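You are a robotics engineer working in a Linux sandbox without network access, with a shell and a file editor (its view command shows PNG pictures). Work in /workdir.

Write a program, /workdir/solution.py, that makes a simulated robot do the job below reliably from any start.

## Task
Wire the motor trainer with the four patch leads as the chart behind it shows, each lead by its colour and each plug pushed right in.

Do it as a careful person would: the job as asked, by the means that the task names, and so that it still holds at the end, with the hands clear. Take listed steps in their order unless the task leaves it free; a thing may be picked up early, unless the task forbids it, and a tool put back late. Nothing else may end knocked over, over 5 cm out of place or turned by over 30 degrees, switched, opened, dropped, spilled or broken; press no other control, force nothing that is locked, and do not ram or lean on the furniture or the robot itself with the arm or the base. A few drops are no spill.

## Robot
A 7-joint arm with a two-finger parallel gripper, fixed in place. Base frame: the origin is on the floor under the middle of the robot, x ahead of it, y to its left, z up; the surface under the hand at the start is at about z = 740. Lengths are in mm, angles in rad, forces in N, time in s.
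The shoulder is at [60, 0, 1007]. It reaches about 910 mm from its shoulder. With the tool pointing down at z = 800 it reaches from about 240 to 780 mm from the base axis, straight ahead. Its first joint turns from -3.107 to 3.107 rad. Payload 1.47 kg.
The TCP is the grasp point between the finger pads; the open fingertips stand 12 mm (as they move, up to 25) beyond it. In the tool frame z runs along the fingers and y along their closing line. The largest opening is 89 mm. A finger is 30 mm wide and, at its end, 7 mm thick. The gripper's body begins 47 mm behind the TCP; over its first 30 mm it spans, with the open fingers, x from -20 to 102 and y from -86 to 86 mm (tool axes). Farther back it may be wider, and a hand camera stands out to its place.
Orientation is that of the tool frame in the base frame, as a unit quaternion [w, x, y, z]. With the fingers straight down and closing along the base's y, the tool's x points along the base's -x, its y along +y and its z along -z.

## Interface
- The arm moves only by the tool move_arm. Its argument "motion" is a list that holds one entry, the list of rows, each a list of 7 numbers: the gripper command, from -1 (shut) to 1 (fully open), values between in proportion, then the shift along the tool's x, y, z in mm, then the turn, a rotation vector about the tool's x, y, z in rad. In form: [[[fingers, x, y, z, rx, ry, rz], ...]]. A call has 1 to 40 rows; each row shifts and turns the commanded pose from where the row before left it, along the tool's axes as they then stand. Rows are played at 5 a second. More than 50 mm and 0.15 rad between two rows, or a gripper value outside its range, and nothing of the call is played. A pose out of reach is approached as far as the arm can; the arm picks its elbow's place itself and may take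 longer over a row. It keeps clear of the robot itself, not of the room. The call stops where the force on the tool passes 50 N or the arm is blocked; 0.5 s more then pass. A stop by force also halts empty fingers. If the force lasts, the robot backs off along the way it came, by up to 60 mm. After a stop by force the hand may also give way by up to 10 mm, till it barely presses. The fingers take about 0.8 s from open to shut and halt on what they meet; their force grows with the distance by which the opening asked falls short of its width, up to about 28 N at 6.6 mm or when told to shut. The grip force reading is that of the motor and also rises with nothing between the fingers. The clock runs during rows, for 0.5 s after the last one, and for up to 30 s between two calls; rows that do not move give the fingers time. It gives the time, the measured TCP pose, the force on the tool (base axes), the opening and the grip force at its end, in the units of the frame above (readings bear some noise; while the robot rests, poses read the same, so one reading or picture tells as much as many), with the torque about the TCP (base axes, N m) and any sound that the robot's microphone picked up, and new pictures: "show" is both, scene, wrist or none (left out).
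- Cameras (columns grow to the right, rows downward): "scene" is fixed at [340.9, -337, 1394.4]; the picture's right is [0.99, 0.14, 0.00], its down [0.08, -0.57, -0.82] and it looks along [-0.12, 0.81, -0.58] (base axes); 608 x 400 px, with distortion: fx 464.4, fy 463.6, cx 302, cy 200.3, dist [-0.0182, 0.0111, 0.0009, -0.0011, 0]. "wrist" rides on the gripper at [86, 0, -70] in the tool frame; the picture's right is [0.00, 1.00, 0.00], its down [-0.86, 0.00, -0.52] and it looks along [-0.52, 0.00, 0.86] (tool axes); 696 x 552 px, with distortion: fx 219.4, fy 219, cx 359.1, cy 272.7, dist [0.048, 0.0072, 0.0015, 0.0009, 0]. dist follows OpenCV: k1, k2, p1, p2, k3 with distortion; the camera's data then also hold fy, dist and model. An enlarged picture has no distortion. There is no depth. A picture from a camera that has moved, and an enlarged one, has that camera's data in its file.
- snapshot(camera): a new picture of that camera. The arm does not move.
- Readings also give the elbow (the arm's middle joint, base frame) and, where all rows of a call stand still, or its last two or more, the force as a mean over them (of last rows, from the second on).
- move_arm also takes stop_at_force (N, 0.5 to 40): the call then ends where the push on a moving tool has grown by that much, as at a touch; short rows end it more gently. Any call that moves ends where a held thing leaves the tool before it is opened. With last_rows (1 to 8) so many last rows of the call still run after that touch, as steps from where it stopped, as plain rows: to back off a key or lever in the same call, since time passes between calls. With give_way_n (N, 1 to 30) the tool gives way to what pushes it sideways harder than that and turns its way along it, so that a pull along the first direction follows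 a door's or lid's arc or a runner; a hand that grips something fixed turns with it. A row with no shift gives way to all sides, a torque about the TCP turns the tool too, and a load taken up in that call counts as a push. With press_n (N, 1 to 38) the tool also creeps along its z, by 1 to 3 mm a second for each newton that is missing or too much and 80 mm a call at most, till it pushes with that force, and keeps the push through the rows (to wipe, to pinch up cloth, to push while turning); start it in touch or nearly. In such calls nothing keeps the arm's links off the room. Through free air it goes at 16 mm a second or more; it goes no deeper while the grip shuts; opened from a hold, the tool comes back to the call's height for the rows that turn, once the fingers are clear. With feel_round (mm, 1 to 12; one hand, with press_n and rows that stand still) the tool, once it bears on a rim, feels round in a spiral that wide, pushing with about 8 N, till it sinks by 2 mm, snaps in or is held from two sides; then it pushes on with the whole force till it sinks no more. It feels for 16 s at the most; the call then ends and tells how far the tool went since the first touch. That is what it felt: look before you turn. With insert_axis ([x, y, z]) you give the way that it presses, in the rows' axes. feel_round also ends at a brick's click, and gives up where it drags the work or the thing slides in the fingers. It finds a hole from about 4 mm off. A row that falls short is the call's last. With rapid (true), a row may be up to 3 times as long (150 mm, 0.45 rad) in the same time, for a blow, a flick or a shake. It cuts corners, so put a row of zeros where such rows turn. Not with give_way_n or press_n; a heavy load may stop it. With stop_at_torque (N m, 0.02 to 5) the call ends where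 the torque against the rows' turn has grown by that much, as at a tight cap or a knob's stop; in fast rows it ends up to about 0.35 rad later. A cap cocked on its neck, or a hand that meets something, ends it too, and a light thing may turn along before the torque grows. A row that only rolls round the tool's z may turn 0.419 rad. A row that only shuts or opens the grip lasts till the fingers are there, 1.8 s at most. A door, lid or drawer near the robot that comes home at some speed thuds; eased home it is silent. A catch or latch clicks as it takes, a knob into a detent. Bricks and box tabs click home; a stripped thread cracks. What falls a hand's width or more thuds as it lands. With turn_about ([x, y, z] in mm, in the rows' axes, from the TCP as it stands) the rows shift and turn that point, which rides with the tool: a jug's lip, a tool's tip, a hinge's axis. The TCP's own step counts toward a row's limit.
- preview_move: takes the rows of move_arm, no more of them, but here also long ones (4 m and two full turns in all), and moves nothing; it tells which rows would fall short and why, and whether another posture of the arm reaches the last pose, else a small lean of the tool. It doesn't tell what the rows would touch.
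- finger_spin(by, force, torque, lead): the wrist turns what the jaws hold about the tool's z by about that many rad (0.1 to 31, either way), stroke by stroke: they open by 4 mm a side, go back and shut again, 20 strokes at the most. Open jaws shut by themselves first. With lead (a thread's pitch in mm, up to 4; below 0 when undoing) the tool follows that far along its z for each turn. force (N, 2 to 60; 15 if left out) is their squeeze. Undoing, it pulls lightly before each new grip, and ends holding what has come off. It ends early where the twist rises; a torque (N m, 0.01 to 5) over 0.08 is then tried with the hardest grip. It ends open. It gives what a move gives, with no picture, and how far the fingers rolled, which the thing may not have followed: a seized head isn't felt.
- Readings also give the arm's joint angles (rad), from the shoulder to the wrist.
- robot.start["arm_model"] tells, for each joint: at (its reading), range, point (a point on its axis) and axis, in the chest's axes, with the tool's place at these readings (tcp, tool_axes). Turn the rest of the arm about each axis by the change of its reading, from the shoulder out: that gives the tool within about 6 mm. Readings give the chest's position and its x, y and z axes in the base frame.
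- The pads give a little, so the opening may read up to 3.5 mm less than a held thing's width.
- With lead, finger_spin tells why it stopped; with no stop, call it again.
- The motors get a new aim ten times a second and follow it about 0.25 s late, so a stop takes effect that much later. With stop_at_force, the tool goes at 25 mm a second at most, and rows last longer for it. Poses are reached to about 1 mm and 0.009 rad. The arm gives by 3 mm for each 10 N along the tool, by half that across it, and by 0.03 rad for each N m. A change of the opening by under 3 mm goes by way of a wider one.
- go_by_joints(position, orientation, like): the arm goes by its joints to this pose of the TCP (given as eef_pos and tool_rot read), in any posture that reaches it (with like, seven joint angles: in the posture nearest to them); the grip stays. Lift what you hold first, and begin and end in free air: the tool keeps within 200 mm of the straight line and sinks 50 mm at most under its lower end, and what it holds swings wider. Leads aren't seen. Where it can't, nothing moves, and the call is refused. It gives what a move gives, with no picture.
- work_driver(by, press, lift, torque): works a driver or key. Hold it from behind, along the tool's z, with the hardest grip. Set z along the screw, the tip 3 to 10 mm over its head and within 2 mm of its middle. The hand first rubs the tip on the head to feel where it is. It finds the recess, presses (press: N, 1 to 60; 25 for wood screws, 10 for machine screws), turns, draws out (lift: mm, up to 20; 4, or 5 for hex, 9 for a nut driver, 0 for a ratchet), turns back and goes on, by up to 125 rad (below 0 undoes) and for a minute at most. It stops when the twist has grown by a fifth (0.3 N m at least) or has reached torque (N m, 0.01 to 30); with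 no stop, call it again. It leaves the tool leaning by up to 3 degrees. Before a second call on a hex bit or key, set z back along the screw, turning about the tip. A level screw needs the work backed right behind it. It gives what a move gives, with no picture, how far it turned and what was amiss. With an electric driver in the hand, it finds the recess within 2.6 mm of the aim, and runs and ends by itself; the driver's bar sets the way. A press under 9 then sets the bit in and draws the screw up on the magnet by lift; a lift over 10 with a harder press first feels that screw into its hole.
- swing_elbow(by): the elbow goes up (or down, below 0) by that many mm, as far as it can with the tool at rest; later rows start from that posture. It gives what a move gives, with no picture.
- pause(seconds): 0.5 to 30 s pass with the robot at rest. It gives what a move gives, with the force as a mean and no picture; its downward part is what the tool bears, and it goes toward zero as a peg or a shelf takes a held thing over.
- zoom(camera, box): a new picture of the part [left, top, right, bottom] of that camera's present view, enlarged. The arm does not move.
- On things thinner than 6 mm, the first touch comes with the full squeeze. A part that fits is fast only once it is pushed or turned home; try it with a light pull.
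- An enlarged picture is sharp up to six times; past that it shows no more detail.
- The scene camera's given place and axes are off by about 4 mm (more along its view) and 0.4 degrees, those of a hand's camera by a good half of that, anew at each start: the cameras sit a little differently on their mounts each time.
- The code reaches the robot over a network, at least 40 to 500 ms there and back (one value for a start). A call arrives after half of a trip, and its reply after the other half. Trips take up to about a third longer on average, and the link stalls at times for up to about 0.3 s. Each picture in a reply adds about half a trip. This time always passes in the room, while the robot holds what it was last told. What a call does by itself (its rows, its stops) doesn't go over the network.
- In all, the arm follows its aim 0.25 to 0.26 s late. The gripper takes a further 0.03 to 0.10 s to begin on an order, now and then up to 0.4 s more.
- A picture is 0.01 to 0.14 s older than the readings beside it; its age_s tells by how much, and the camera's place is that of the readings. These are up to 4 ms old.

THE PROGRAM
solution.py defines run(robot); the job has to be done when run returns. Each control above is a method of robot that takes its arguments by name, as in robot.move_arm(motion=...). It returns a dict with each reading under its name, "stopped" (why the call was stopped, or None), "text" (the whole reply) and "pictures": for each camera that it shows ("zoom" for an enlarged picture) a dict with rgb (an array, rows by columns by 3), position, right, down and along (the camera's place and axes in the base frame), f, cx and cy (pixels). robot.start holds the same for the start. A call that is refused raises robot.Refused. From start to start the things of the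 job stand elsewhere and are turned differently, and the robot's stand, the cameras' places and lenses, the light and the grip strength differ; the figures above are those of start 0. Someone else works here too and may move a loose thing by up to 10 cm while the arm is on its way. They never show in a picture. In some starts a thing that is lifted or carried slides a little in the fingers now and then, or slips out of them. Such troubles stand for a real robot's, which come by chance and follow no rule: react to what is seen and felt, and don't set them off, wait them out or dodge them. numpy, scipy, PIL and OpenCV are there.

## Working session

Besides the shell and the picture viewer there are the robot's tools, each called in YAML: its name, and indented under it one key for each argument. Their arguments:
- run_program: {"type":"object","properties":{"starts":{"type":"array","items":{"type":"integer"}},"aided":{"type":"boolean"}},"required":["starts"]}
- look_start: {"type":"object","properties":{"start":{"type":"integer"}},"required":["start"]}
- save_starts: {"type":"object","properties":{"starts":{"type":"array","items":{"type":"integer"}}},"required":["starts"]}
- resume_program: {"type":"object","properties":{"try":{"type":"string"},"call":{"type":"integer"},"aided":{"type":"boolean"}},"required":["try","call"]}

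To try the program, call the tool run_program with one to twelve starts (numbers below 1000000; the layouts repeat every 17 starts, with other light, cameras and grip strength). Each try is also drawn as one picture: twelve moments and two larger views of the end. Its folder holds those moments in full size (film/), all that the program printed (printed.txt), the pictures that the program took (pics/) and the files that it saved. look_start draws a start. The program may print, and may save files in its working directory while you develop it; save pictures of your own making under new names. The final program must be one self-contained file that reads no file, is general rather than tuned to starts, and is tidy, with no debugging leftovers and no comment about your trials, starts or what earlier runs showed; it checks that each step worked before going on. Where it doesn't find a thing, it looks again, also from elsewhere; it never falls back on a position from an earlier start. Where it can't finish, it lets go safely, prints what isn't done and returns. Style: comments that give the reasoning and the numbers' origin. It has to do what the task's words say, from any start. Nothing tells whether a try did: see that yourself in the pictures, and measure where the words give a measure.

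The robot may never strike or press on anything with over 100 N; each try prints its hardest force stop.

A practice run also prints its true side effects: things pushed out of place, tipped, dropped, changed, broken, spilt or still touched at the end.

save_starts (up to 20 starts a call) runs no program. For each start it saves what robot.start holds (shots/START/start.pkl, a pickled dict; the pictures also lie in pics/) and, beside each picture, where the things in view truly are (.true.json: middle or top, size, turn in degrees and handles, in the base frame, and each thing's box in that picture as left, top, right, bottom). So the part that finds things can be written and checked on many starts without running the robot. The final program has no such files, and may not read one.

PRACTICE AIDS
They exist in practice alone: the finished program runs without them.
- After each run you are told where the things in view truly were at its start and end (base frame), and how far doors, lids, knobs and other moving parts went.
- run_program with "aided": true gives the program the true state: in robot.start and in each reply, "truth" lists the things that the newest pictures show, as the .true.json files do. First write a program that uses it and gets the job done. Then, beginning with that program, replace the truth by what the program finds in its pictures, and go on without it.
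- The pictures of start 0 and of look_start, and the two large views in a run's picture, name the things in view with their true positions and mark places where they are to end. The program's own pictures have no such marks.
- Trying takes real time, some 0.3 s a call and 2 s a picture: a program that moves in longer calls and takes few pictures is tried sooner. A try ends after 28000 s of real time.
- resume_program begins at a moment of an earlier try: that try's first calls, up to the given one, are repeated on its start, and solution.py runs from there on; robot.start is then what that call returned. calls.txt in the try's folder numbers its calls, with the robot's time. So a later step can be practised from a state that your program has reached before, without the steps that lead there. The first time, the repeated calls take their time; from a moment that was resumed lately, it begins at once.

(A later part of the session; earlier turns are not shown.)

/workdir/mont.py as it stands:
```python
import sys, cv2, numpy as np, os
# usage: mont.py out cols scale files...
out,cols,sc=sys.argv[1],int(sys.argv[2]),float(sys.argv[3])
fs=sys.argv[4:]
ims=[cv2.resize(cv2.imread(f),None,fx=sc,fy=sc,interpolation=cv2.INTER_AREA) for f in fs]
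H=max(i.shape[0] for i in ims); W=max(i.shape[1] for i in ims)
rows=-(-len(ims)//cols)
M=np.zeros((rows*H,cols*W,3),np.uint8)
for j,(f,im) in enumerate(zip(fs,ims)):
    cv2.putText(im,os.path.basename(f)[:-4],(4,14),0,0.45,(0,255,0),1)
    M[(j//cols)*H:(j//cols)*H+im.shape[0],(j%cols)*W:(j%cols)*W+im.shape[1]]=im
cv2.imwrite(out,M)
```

View /workdir/runs/004_start0/film.png

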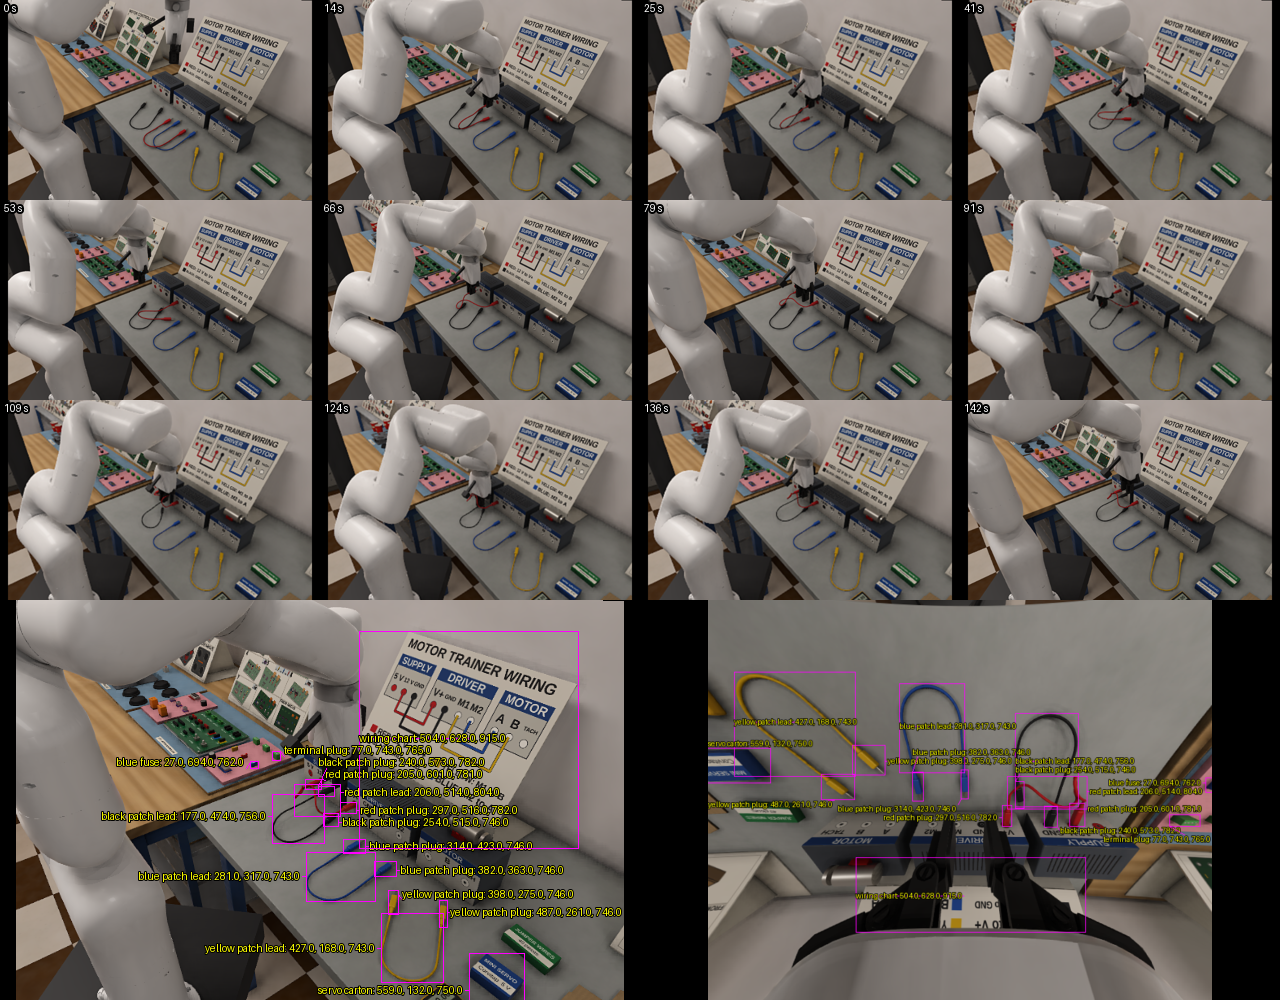

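```bash
cd /workdir/runs/004_start0/pics; python3 /workdir/mont.py /workdir/tmp/a.png 4 0.66 008_wrist.png 027_zoom.png 031_zoom.png 036_zoom.png 047_zoom.png 050_wrist.png 057_wrist.png 066_wrist.png 068_wrist.png 074_wrist.png 094_zoom.png 100_wrist.png
```

```text
(no output)
```

View /workdir/tmp/a.png

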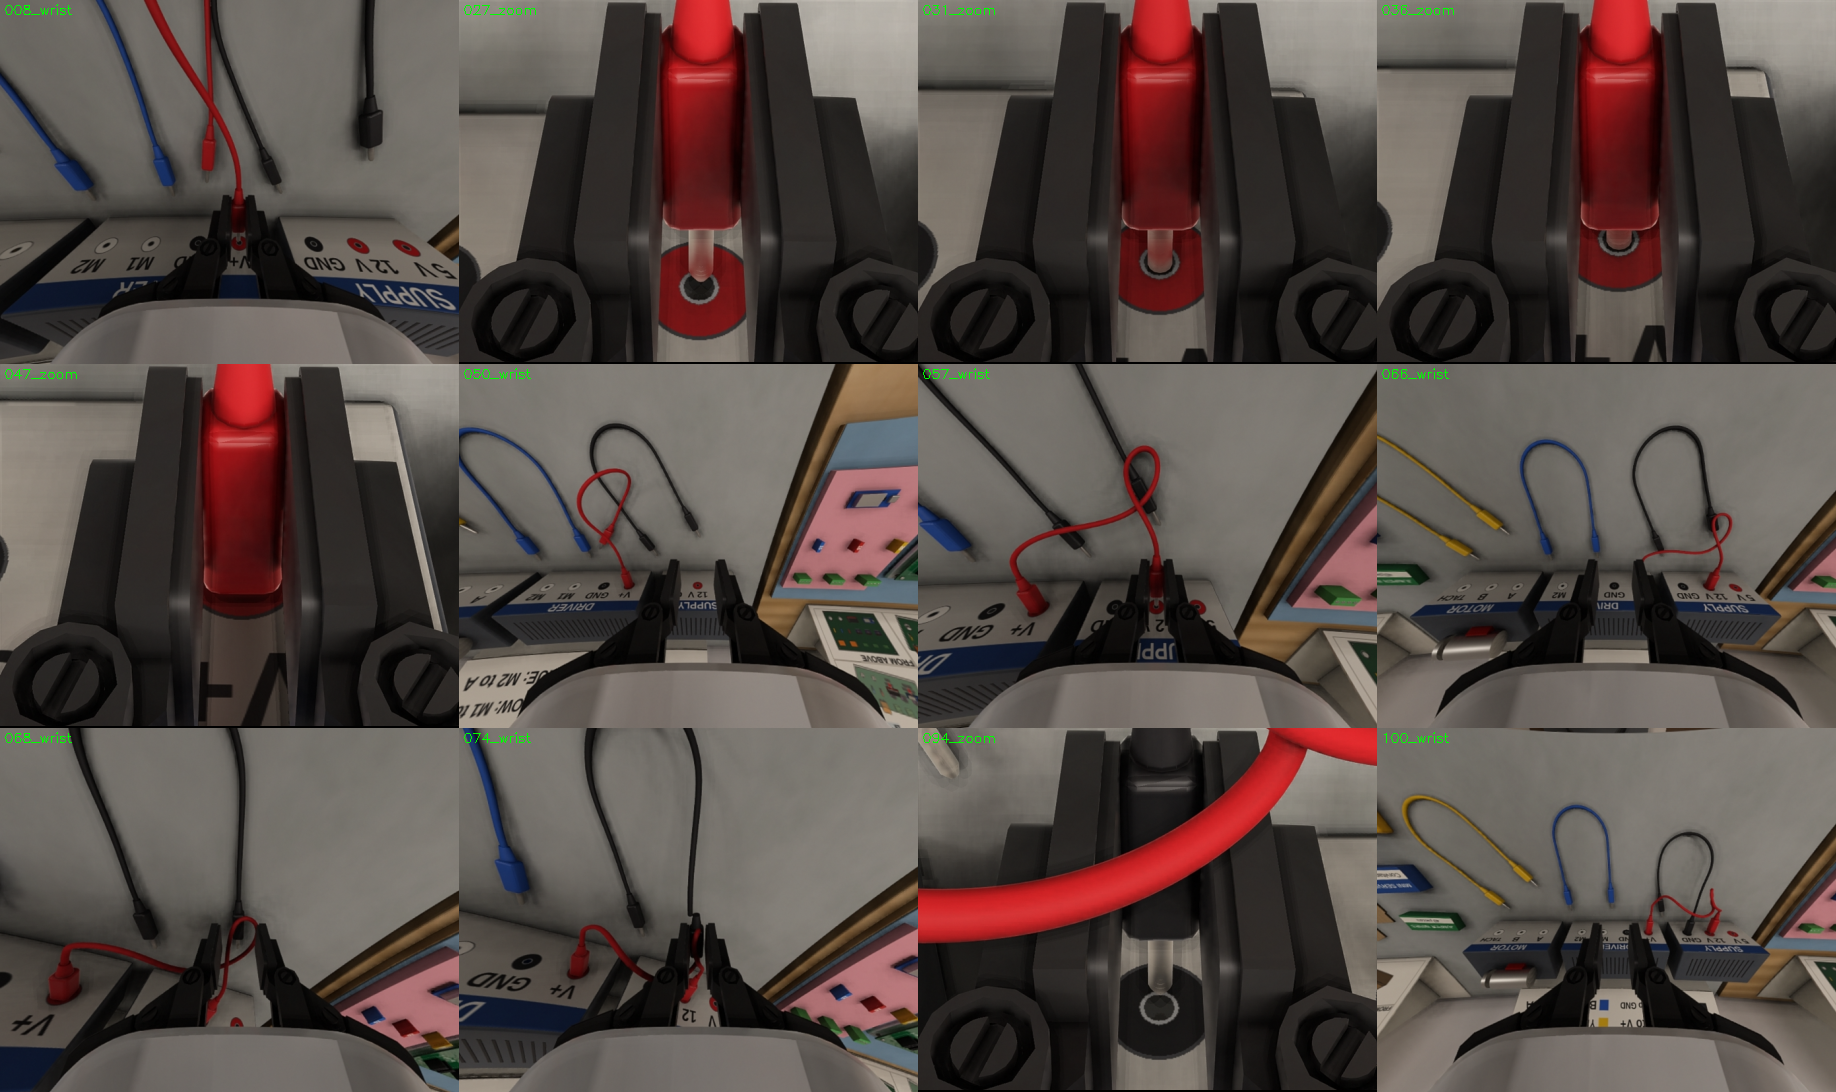

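```bash
cd /workdir; cat > lib0.py <<'EOF'
import numpy as np, cv2, pickle, time
from scipy.spatial.transform import Rotation as Rot

def quat_R(q): return Rot.from_quat([q[1],q[2],q[3],q[0]]).as_matrix()
def down(yaw, pitch=0.0):
    return (Rot.from_euler('z',yaw)*Rot.from_euler('y',-pitch)).as_matrix()@np.diag([-1.,1,-1])
class Arm:
    def __init__(s,robot):
        s.r=robot; s.last=robot.start; s.g=1.0; s.log=[]; s.cp=s.p; s.cR=s.R
    @property
    def p(s): return np.array(s.last['eef_pos'],float)
    @property
    def R(s): return quat_R(s.last['tool_rot'])
    def rows(s,p,R,step=40):
        p0=s.cp; R0=s.cR
        rv=Rot.from_matrix(R0.T@R).as_rotvec(); d=np.array(p,float)-p0
        n=int(max(1,np.ceil(np.linalg.norm(d)/step),np.ceil(np.linalg.norm(rv)/0.13)))
        out=[];Rc=R0
        for i in range(n):
            out.append([s.g]+list(map(float,Rc.T@d/n))+list(map(float,rv/n))); Rc=Rc@Rot.from_rotvec(rv/n).as_matrix()
        return out
    def do(s,rows,**k):
        s.last=s.r.move_arm(motion=[rows],**k); s.log.append(s.last)
        for r in rows: s.cp=s.cp+s.cR@r[1:4]; s.cR=s.cR@Rot.from_rotvec(r[4:]).as_matrix()
        print('E',np.round(s.p-s.cp,1),np.round(Rot.from_matrix(s.cR.T@s.R).as_rotvec(),3),s.last['joint angles'],s.last['stopped'],[(k,v) for k,v in s.last.items() if k not in s.r.start and 'joints allow' not in k])
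        if s.last['stopped']: s.cp=s.p
        return s.last
    def go(s,p,R=None,step=40,**k):
        R=s.cR if R is None else R
        return s.do(s.rows(p,R,step)+[[s.g,0,0,0,0,0,0]],**k)
    def grip(s,g,**k):
        s.g=g; return s.do([[g,0,0,0,0,0,0]]*2,**k)
    def zoom(s,box,cam='wrist'):
        return s.r.zoom(camera=cam,box=[int(b) for b in box])
EOF
cat lib0.py > solution.py; cat >> solution.py <<'EOF'
O=np.array([354.8,475.8,0]); H=np.pi/4
N=np.array([np.cos(H),np.sin(H),0]); E=np.array([N[1],-N[0],0])
def W(u,d,z): return O+u*E-d*N+[0,0,z]
def L(p): q=np.array(p)-O; return np.round([q@E,-q@N,q[2]],1)
def plugs(a,col):
    out=[]
    for t in a.last['truth']:
        if 'patch plug' in t['name'] and col in t['name']:
            print('   ',t['name'],L(t['centre']),t['yaw']+45,t['tilt'],t['foot_top_z']); out.append(t)
        if 'patch lead' in t['name'] and col in t['name']:
            print('   ',t['name'],[L(c).tolist() for c in t['corners']])
    return out
def run(robot):
    a=Arm(robot)
    def st(tag): print('##',tag,L(a.p),'F',L(O+a.last.get('mean force',a.last['contact_force'])),(a.last['stopped'] or '')[:20],a.last['finger_gap'],a.last.get('heard'))
    def pick(col,sel,u,zg=766.5):
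        a.g=-0.45
        a.go(W(u,140,900),down(H),show='wrist')
        ps=[t for t in plugs(a,col) if t['centre'][2]<775]
        t=min(ps,key=lambda t:sel*L(t['centre'])[0]); y=np.radians((t['yaw']+45+90)%180-90+45); h=np.array([np.cos(y),np.sin(y),0])
        c=np.array(t['centre'])-7*h; c[2]=0
        a.go(c+[0,0,860],down(y))
        a.go(c+[0,0,zg],down(y),step=5,stop_at_force=5)
        a.grip(-1); st('grip'); z=a.p[2]+36
        a.go(a.cp+[0,0,55],step=15)
        return z
    def ins(col,u,z,pull=False):
        a.go(W(u,75,z+19),down(H),step=15)
        a.go(W(u,45,z+19),down(H),step=15)
        a.go(W(u,42,z),down(H),step=5); st('pre')
        a.zoom([300,295,416,387])
        a.do([[-1,-1,0,0,0,0,0]]*30,stop_at_force=20); st('in')
        a.zoom([300,295,416,387])
        if pull:
            for k in range(8): a.do([[-1,1,0,0,0,0,0]]+[[-1,0,0,0,0,0,0]]*3); st('pull')
            a.do([[-1,-1,0,0,0,0,0]]*20,stop_at_force=30); st('in')
            a.zoom([300,295,416,387])
        a.grip(-0.5); st('open')
        a.go(a.cp+[0,0,40],down(H),show='wrist')
        plugs(a,col)
    z=pick('black',-1,-100); ins('black',-25,z,True)
    z=pick('black',-1,-100,770.5); ins('black',-150,z)
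    a.go(W(0,140,950),down(H),show='both'); plugs(a,'black'); a.zoom([230,140,430,280],'scene')
    z=pick('red',1,0)
    for u in (-50,-75,-100,-125,-150,-175,-195):
        a.go(W(u,75,825),down(H),step=10,show='wrist'); st('drag'); plugs(a,'red')
    ins('red',-195+1.5,z)
    z=pick('red',1,0); ins('red',-70,z+2.5)
    a.go(W(0,140,950),down(H),show='both'); plugs(a,''); a.zoom([230,140,430,280],'scene')
    a.last=robot.go_by_joints(position=list(W(200,140,950)),orientation=list(np.roll(Rot.from_matrix(down(H+0.3)).as_quat(),1)),like=[0.6,0,0,2,0,1,2.7]); print(a.last['text']); a.cp=a.p;a.cR=a.R
    z=pick('blue',-1,150); ins('blue',150,z-1.5)
    z=pick('blue',-1,100); ins('blue',70,z)
    z=pick('yellow',1,200); ins('yellow',25,z)
    z=pick('yellow',1,200); ins('yellow',195+3,z)
    a.go(W(100,140,950),down(H),show='both'); plugs(a,''); a.zoom([260,140,500,320],'scene')
    print('-'*1500)
EOF
```

```text
(no output)
```

run_program:
  starts: [0]
  aided: true

```text
start 0: the program ran to its end; ended at 274 s after 128 calls; force stops 0; side effects: none; picture: runs/005_start0/film.png
truly, at the start (base frame, mm): red patch lead middle [241.0, 325.0, 744.0]; red patch plug middle [275.0, 430.0, 746.0], turned -42.0 degrees; red patch plug middle [342.0, 370.0, 746.0], turned -42.0 degrees; black patch lead middle [159.0, 420.0, 743.0]; black patch plug middle [148.0, 530.0, 746.0], turned -18.0 degrees; black patch plug middle [233.0, 502.0, 746.0], turned -18.0 degrees; yellow patch lead middle [427.0, 168.0, 743.0]; yellow patch plug middle [398.0, 275.0, 746.0], turned -9.0 degrees; yellow patch plug middle [487.0, 261.0, 746.0], turned -9.0 degrees; blue patch lead middle [281.0, 317.0, 743.0]; blue patch plug middle [314.0, 423.0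, 746.0], turned -42.0 degrees; blue patch plug middle [382.0, 363.0, 746.0], turned -42.0 degrees; wiring chart middle [504.0, 628.0, 915.0], turned -46.0 degrees
truly, at the end (base frame, mm): red patch lead middle [250.0, 363.0, 746.0]; red patch plug middle [278.0, 494.0, 746.0], turned -32.0 degrees; red patch plug middle [378.0, 324.0, 747.0], turned -90.0 degrees; black patch lead middle [217.0, 498.0, 802.0]; black patch plug middle [240.0, 572.0, 782.0], turned -44.0 degrees; black patch plug middle [327.0, 483.0, 782.0], turned -45.0 degrees; yellow patch lead middle [342.0, 327.0, 762.0]; yellow patch plug middle [364.0, 449.0, 782.0], turned -45.0 degrees; yellow patch plug middle [473.0, 318.0, 747.0], turned -69.0 degrees; blue patch lead middle [356.0, 320.0, 759.0]; blue patch plug middle [396.0, 417.0, 782.0], turned -45.0 degrees; blue patch plug middle [452.0, 360.0, 782.0], turned -45.0 degrees; servo carton middle [559.0, 132.0, 750.0], turned -41.0 degrees; pocket multimeter middle [488.0, 61.0, 748.0], turned 43.0 degrees; wiring chart middle [504.0, 628.0, 915.0], turned -46.0 degrees; jumper wire carton middle [626.0, 199.0, 748.0], turned -48.0 degrees
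truly, parts that move: brown kit box inner wall turns from 90 (shut) to 0 (open) degrees: -0 at the start, -0 to -0 on the way, -0 at the end
838, 1.223, 2.234, 0.794, 1.358, 2.569] None []
    red patch lead [[103.2, 112.9, 749.0], [-60.1, 71.1, 746.0], [-41.0, 175.1, 742.0], [34.6, 194.2, 747.0]]
    red patch plug [-67.2  41.4 746. ] 13.0 90 [740.0, 752.0]
    red patch plug [123.7  90.9 747. ] -45.0 85 [739.0, 756.0]
    black patch lead [[-24.7, 49.9, 782.0], [-24.0, 45.0, 782.0], [-149.2, 44.3, 782.0], [-147.1, 121.3, 785.0]]
    black patch plug [-149.2   13.2  782. ] 1.0 90 [775.0, 789.0]
    black patch plug [-24.7  14.6 782. ] 0.0 90 [775.0, 789.0]
    yellow patch lead [[182.4, 56.3, 749.0], [25.5, 43.6, 782.0], [49.5, 138.3, 764.0], [135.8, 145.4, 756.0]]
    yellow patch plug [ 25.5  12.4 782. ] 0.0 90 [776.0, 788.0]
    yellow patch plug [195.2  28.  747. ] -24.0 86 [739.0, 755.0]
    blue patch lead [[141.4, 148.2, 744.0], [150.6, 42.9, 781.0], [70.7, 43.6, 782.0], [81.3, 148.9, 745.0]]
    blue patch plug [ 70.7  12.4 782. ] 0.0 90 [776.0, 788.0]
    blue patch plug [150.6  13.2 782. ] 0.0 91 [775.0, 788.0]
----------------------------------------------------------------------------------------------------------------------------------------------------------------------------------------------------------------------------------------------------------------------------------------------------------------------------------------------------------------------------------------------------------------------------------------------------------------------------------------------------------------------------------------------------------------------------------------------------------------------------------------------------------------------------------------------------------------------------------------------------------------------------------------------------------------------------------------------------------------------------------------------------------------------------------------------------------------------------------------------------------------------------------------------------------------------------------------------------------------------------------------------------------------------------------------------------------------------------------------------------------------------------------------------------------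--------------------------------------------------------------------------------------------------------------------------------------------------------------------------------------------------------------------------------------------------
```

```bash
cd /workdir; grep -E '^##|patch plug' runs/005_start0/printed.txt | uniq | cut -c1-110 | sed 's/patch plug//' | awk '!s[$0]++'; grep ^E runs/005_start0/printed.txt | cut -c1-48 | sed -n '1,24p' | paste - - ; ls runs/005_start0/pics/*.png | xargs -n1 basename | tr '\n' ' '
```

```text
    black  [-184.6  107.9  746. ] 27.0 90 [740.0, 752.0]
    black  [-104.7   67.6  746. ] 27.0 90 [740.0, 752.0]
## grip [-101.3   74.5  766.3] F [-0.2 -0.2 -0. ]  11.9 None
## pre [-24.6  41.7 803.3] F [0.5 0.2 0. ]  11.9 None
## in [-24.5  21.1 802.4] F [1.9 2.3 1.8] stopped in row 30: t 11.9 snap
## pull [-24.5  21.1 802.3] F [ 0.8 -1.8 -0.9]  11.9 None
## pull [-24.5  21.3 802.1] F [ 0.7 -5.3 -2.4]  11.9 None
## pull [-24.6  21.4 802.1] F [ 0.7 -6.9 -4. ]  11.9 None
## pull [-24.5  21.4 802. ] F [ 0.1 -8.2 -3.8]  11.9 None
## pull [-24.7  23.2 802.2] F [ 0.3 -9.2 -4.8]  11.9 None
## pull [-24.7  23.8 802.1] F [ 0.3 -8.8 -4.1]  11.9 None
## pull [-24.7  27.2 802.4] F [ 0.3 -7.6 -4.2]  11.9 None
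## pull [-24.7  27.3 802.4] F [ 0.8 -3.4 -3. ]  11.9 None
## in [-24.7  20.6 802.2] F [ 4.  23.2 10.9]  11.9 None
## open [-24.6  19.9 801.6] F [-0.   0.1  0. ]  21.8 None
    black  [-185.3  105.8  746. ] 47.0 90 [740.0, 752.0]
    black  [-24.7  13.2 782. ] 0.0 90 [776.0, 788.0]
## grip [-180.4  110.9  770.8] F [ 0.1 -0.1 -0.1]  12.2 None
## pre [-150.8   43.1  805.9] F [-0.2  0.1 -0.5]  12.2 None
## in [-149.6   19.7  806.9] F [ 1.   0.4 -0.4] stopped in row 30: t 12.2 snap
## open [-149.6   19.7  807. ] F [0.3 0.3 0.1]  22.0 None
    black  [-149.2   13.2  782. ] 0.0 90 [776.0, 788.0]
    red  [-24.   88.8 746. ] 3.0 90 [740.0, 752.0]
    red  [ 65.8  83.9 746. ] 3.0 90 [740.0, 752.0]
## grip [-24.5  94.1 766.6] F [ 0.2 -0.2  0.1]  12.1 None
## drag [-50.7  74.  824.6] F [ 0.8  0.8 -1.6]  12.1 None
    red  [-50.9  69.  804. ] 0.0 90 [798.0, 810.0]
    red  [ 66.5  81.7 746. ] -12.0 90 [740.0, 753.0]
## drag [-74.1  73.5 823.2] F [ 2.8  0.1 -1.4]  12.1 None
    red  [-73.5  69.  803. ] 0.0 90 [797.0, 809.0]
    red  [ 65.1  80.3 746. ] -21.0 90 [740.0, 752.0]
## drag [-99.3  73.8 824. ] F [ 3.5  0.5 -2.5]  12.1 None
    red  [-99.  69. 804.] 0.0 90 [797.0, 810.0]
    red  [ 62.9  79.6 746. ] -30.0 90 [740.0, 752.0]
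## drag [-124.5   73.1  822.9] F [ 3.3 -0.4 -1.7]  12.1 None
    red  [-123.7   68.3  803. ] 0.0 90 [796.0, 809.0]
    red  [ 60.8  78.9 746. ] -34.0 89 [740.0, 753.0]
## drag [-148.5   73.4  824. ] F [ 4.5  0.4 -1.8]  12.1 None
    red  [-147.8   68.3  804. ] 0.0 90 [798.0, 810.0]
    red  [ 59.4  80.3 747. ] -38.0 90 [740.0, 754.0]
## drag [-166.4   72.1  821.7] F [11.6 -0.4 -3.2]  12.1 None
    red  [-166.2   66.9  801. ] -1.0 90 [795.0, 807.0]
    red  [ 53.7  84.6 747. ] -45.0 89 [740.0, 754.0]
## drag [-179.    70.6  817.8] F [20.5 -1.1 -4.6]  12.1 None
    red  [-178.2   66.2  798. ] -1.0 90 [791.0, 804.0]
    red  [ 48.8  88.1 748. ] -51.0 88 [740.0, 756.0]
## pre [-181.9   40.1  798.7] F [16.9  2.9 -2.2]  12.1 None
## in [-176.4   34.2  795.2] F [ 9.7  4.  -0.5] stopped in row 17: t 12.1 None
## open [-175.9   34.9  795.6] F [-1.8  0.2 -0.3]  22.0 None
    red  [-183.1   34.4  758. ] 2.0 57 [734.0, 781.0]
    red  [ 41.   91.6 747. ] -54.0 87 [739.0, 754.0]
    red  [-183.1   37.2  749. ] 27.0 77 [736.0, 762.0]
    red  [ 38.2  86.  747. ] -46.0 87 [739.0, 754.0]
## grip [-186.1   43.1  767.8] F [0.1 0.1 0. ]  12.1 None
## pre [-76.6  42.5 810.8] F [-0.6  0.1  0.1]  12.1 None
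## in [-77.4  32.5 808.2] F [-0.7  2.5 -0.8] stopped in row 21: t 12.1 None
## open [-76.7  32.  809.3] F [ 0.1  0.5 -0.2]  21.7 None
    red  [-70.   37.2 746. ] -18.0 90 [740.0, 752.0]
    red  [ 33.2  83.9 746. ] -26.0 89 [740.0, 753.0]
    black  [-149.2   13.2  782. ] 1.0 90 [775.0, 789.0]
    black  [-24.7  14.6 782. ] 0.0 90 [775.0, 789.0]
    yellow  [172.5 111.4 746. ] 36.0 90 [740.0, 752.0]
    yellow  [245.4  58.4 746. ] 36.0 90 [740.0, 752.0]
    blue  [  5.7  66.2 746. ] 2.0 90 [740.0, 752.0]
    blue  [ 99.   60.5 746. ] 3.0 90 [740.0, 752.0]
## grip [ 99.2  67.7 767. ] F [-0.1  0.   0.2]  12.0 None
## pre [150.   42.3 802.1] F [ 0.2 -0.2 -0.7]  12.0 None
## in [150.5  19.5 803.2] F [1.1 4.4 3.6] stopped in row 30: t 12.0 snap
## open [150.5  19.5 803.1] F [ 0.3 -0.  -0.2]  21.9 None
    blue  [  0.   66.2 746. ] 17.0 90 [740.0, 752.0]
    blue  [150.6  13.2 782. ] 0.0 90 [776.0, 788.0]
## grip [  1.4  72.8 766.3] F [0.1 0.  0. ]  12.3 None
## pre [ 69.8  41.9 802.4] F [-0.4 -0.4 -0.6]  12.3 None
## in [ 70.1  19.4 802. ] F [ 1.5  3.7 -0.1] stopped in row 30: t 12.3 snap
## open [ 69.4  19.1 801.8] F [0.3 0.7 0.2]  22.2 None
    blue  [ 70.7  12.4 782. ] 0.0 90 [776.0, 788.0]
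## grip [175.9 115.6 768.7] F [-0.8  0.5  2.2]  11.9 None
## pre [ 25.7  42.1 803.8] F [-0.6  0.8  0. ]  11.9 None
## in [ 25.2  17.9 804.9] F [ 0.3 17.   9.3]  11.9 snap
## open [ 25.2  17.9 804.9] F [-0.   0.4  0. ]  22.2 None
    yellow  [ 25.5  12.4 782. ] 0.0 90 [776.0, 788.0]
    yellow  [219.9  71.1 746. ] -45.0 90 [740.0, 752.0]
## grip [215.2  75.2 766.8] F [-0.  -0.1 -0.2]  12.0 None
## pre [198.8  42.2 802.9] F [0.1 0.1 0.4]  12.0 None
## in [198.9  35.6 801.3] F [-0.4  2.4  0.6] stopped in row 17: t 12.0 None
## open [198.2  35.1 802.5] F [-0.2  0.6 -0.2]  22.0 None
    yellow  [195.2  28.  747. ] -24.0 86 [739.0, 755.0]
    red  [-67.2  41.4 746. ] 13.0 90 [740.0, 752.0]
    red  [123.7  90.9 747. ] -45.0 85 [739.0, 756.0]
    blue  [150.6  13.2 782. ] 0.0 91 [775.0, 788.0]
E [ 0.2 -0.4 -1.9] [0.002 0.001 0.006] [1.141, 0	E [ 0.3 -0.  -1. ] [0.001 0.006 0.001] [0.897, 0
E [-0.3 -0.5 -0.3] [0.    0.003 0.002] [0.922, 0	E [-0.3 -0.5 -0.2] [0.    0.003 0.002] [0.922, 0
E [ 0.1 -0.5  0.6] [ 0.003 -0.    -0.   ] [0.88,	E [ 0.6  0.4 -0.6] [ 0.001 -0.002 -0.002] [0.812
E [-0.   0.9 -0.5] [ 0.003 -0.001 -0.003] [0.855	E [ 0.5 -0.1  1. ] [ 0.003 -0.001 -0.003] [0.855
E [-6.1 -6.8  0.1] [-0.     0.006 -0.   ] [0.85,	E [ 0.7  0.7 -0.1] [ 0.     0.004 -0.   ] [0.85,
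E [ 1.3  1.3 -0.3] [-0.001 -0.003  0.001] [0.85,	E [ 1.9  2.  -0.3] [-0.    -0.004  0.001] [0.85,
E [ 2.6  2.6 -0.4] [-0.002 -0.005  0.001] [0.848	E [ 1.9  2.2 -0.2] [-0.001 -0.003  0.001] [0.848
E [ 2.2  2.5 -0.3] [-0.001 -0.007  0.001] [0.848	E [0.5 0.8 0. ] [-0.002 -0.001  0.001] [0.848, 0
E [1.2 1.5 0. ] [0.    0.    0.001] [0.848, 0.46	E [-8.3 -8.  -0.2] [ 0.004  0.021 -0.   ] [0.846
E [-7.7 -7.6 -0.8] [ 0.004  0.021 -0.   ] [0.845	E [-4.2 -3.3 -5.6] [ 0.004  0.012 -0.   ] [0.829
E [-0.2 -1.1  0.4] [-0.    -0.004  0.001] [0.897	E [-0.3  0.3  0.5] [ 0.001 -0.001 -0.005] [0.661
E [-0.4 -0.   0.2] [ 0.001 -0.001 -0.002] [0.749	E [-0.4 -0.1  0.3] [ 0.001 -0.001 -0.005] [0.749
000_scene.png 000_wrist.png 001_wrist.png 011_zoom.png 014_zoom.png 027_zoom.png 029_wrist.png 030_wrist.png 041_zoom.png 044_zoom.png 046_wrist.png 047_scene.png 047_wrist.png 048_zoom.png 049_wrist.png 055_wrist.png 057_wrist.png 058_wrist.png 059_wrist.png 061_wrist.png 062_wrist.png 063_wrist.png 068_zoom.png 071_zoom.png 073_wrist.png 074_wrist.png 085_zoom.png 088_zoom.png 090_wrist.png 091_scene.png 091_wrist.png 092_zoom.png 095_wrist.png 104_zoom.png 107_zoom.png 110_wrist.png 111_wrist.png 120_zoom.png 123_zoom.png 125_wrist.png 126_wrist.png 135_zoom.png 138_zoom.png 140_wrist.png 141_wrist.png 150_zoom.png 153_zoom.png 155_wrist.png 156_scene.png 156_wrist.png 157_zoom.png 
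```

```bash
cd /workdir/runs/005_start0/pics; python3 /workdir/mont.py /workdir/tmp/a.png 4 0.66 047_wrist.png 048_zoom.png 055_wrist.png 059_wrist.png 063_wrist.png 091_wrist.png 111_wrist.png 126_wrist.png 141_wrist.png 153_zoom.png 156_wrist.png 157_zoom.png
```

```text
(no output)
```

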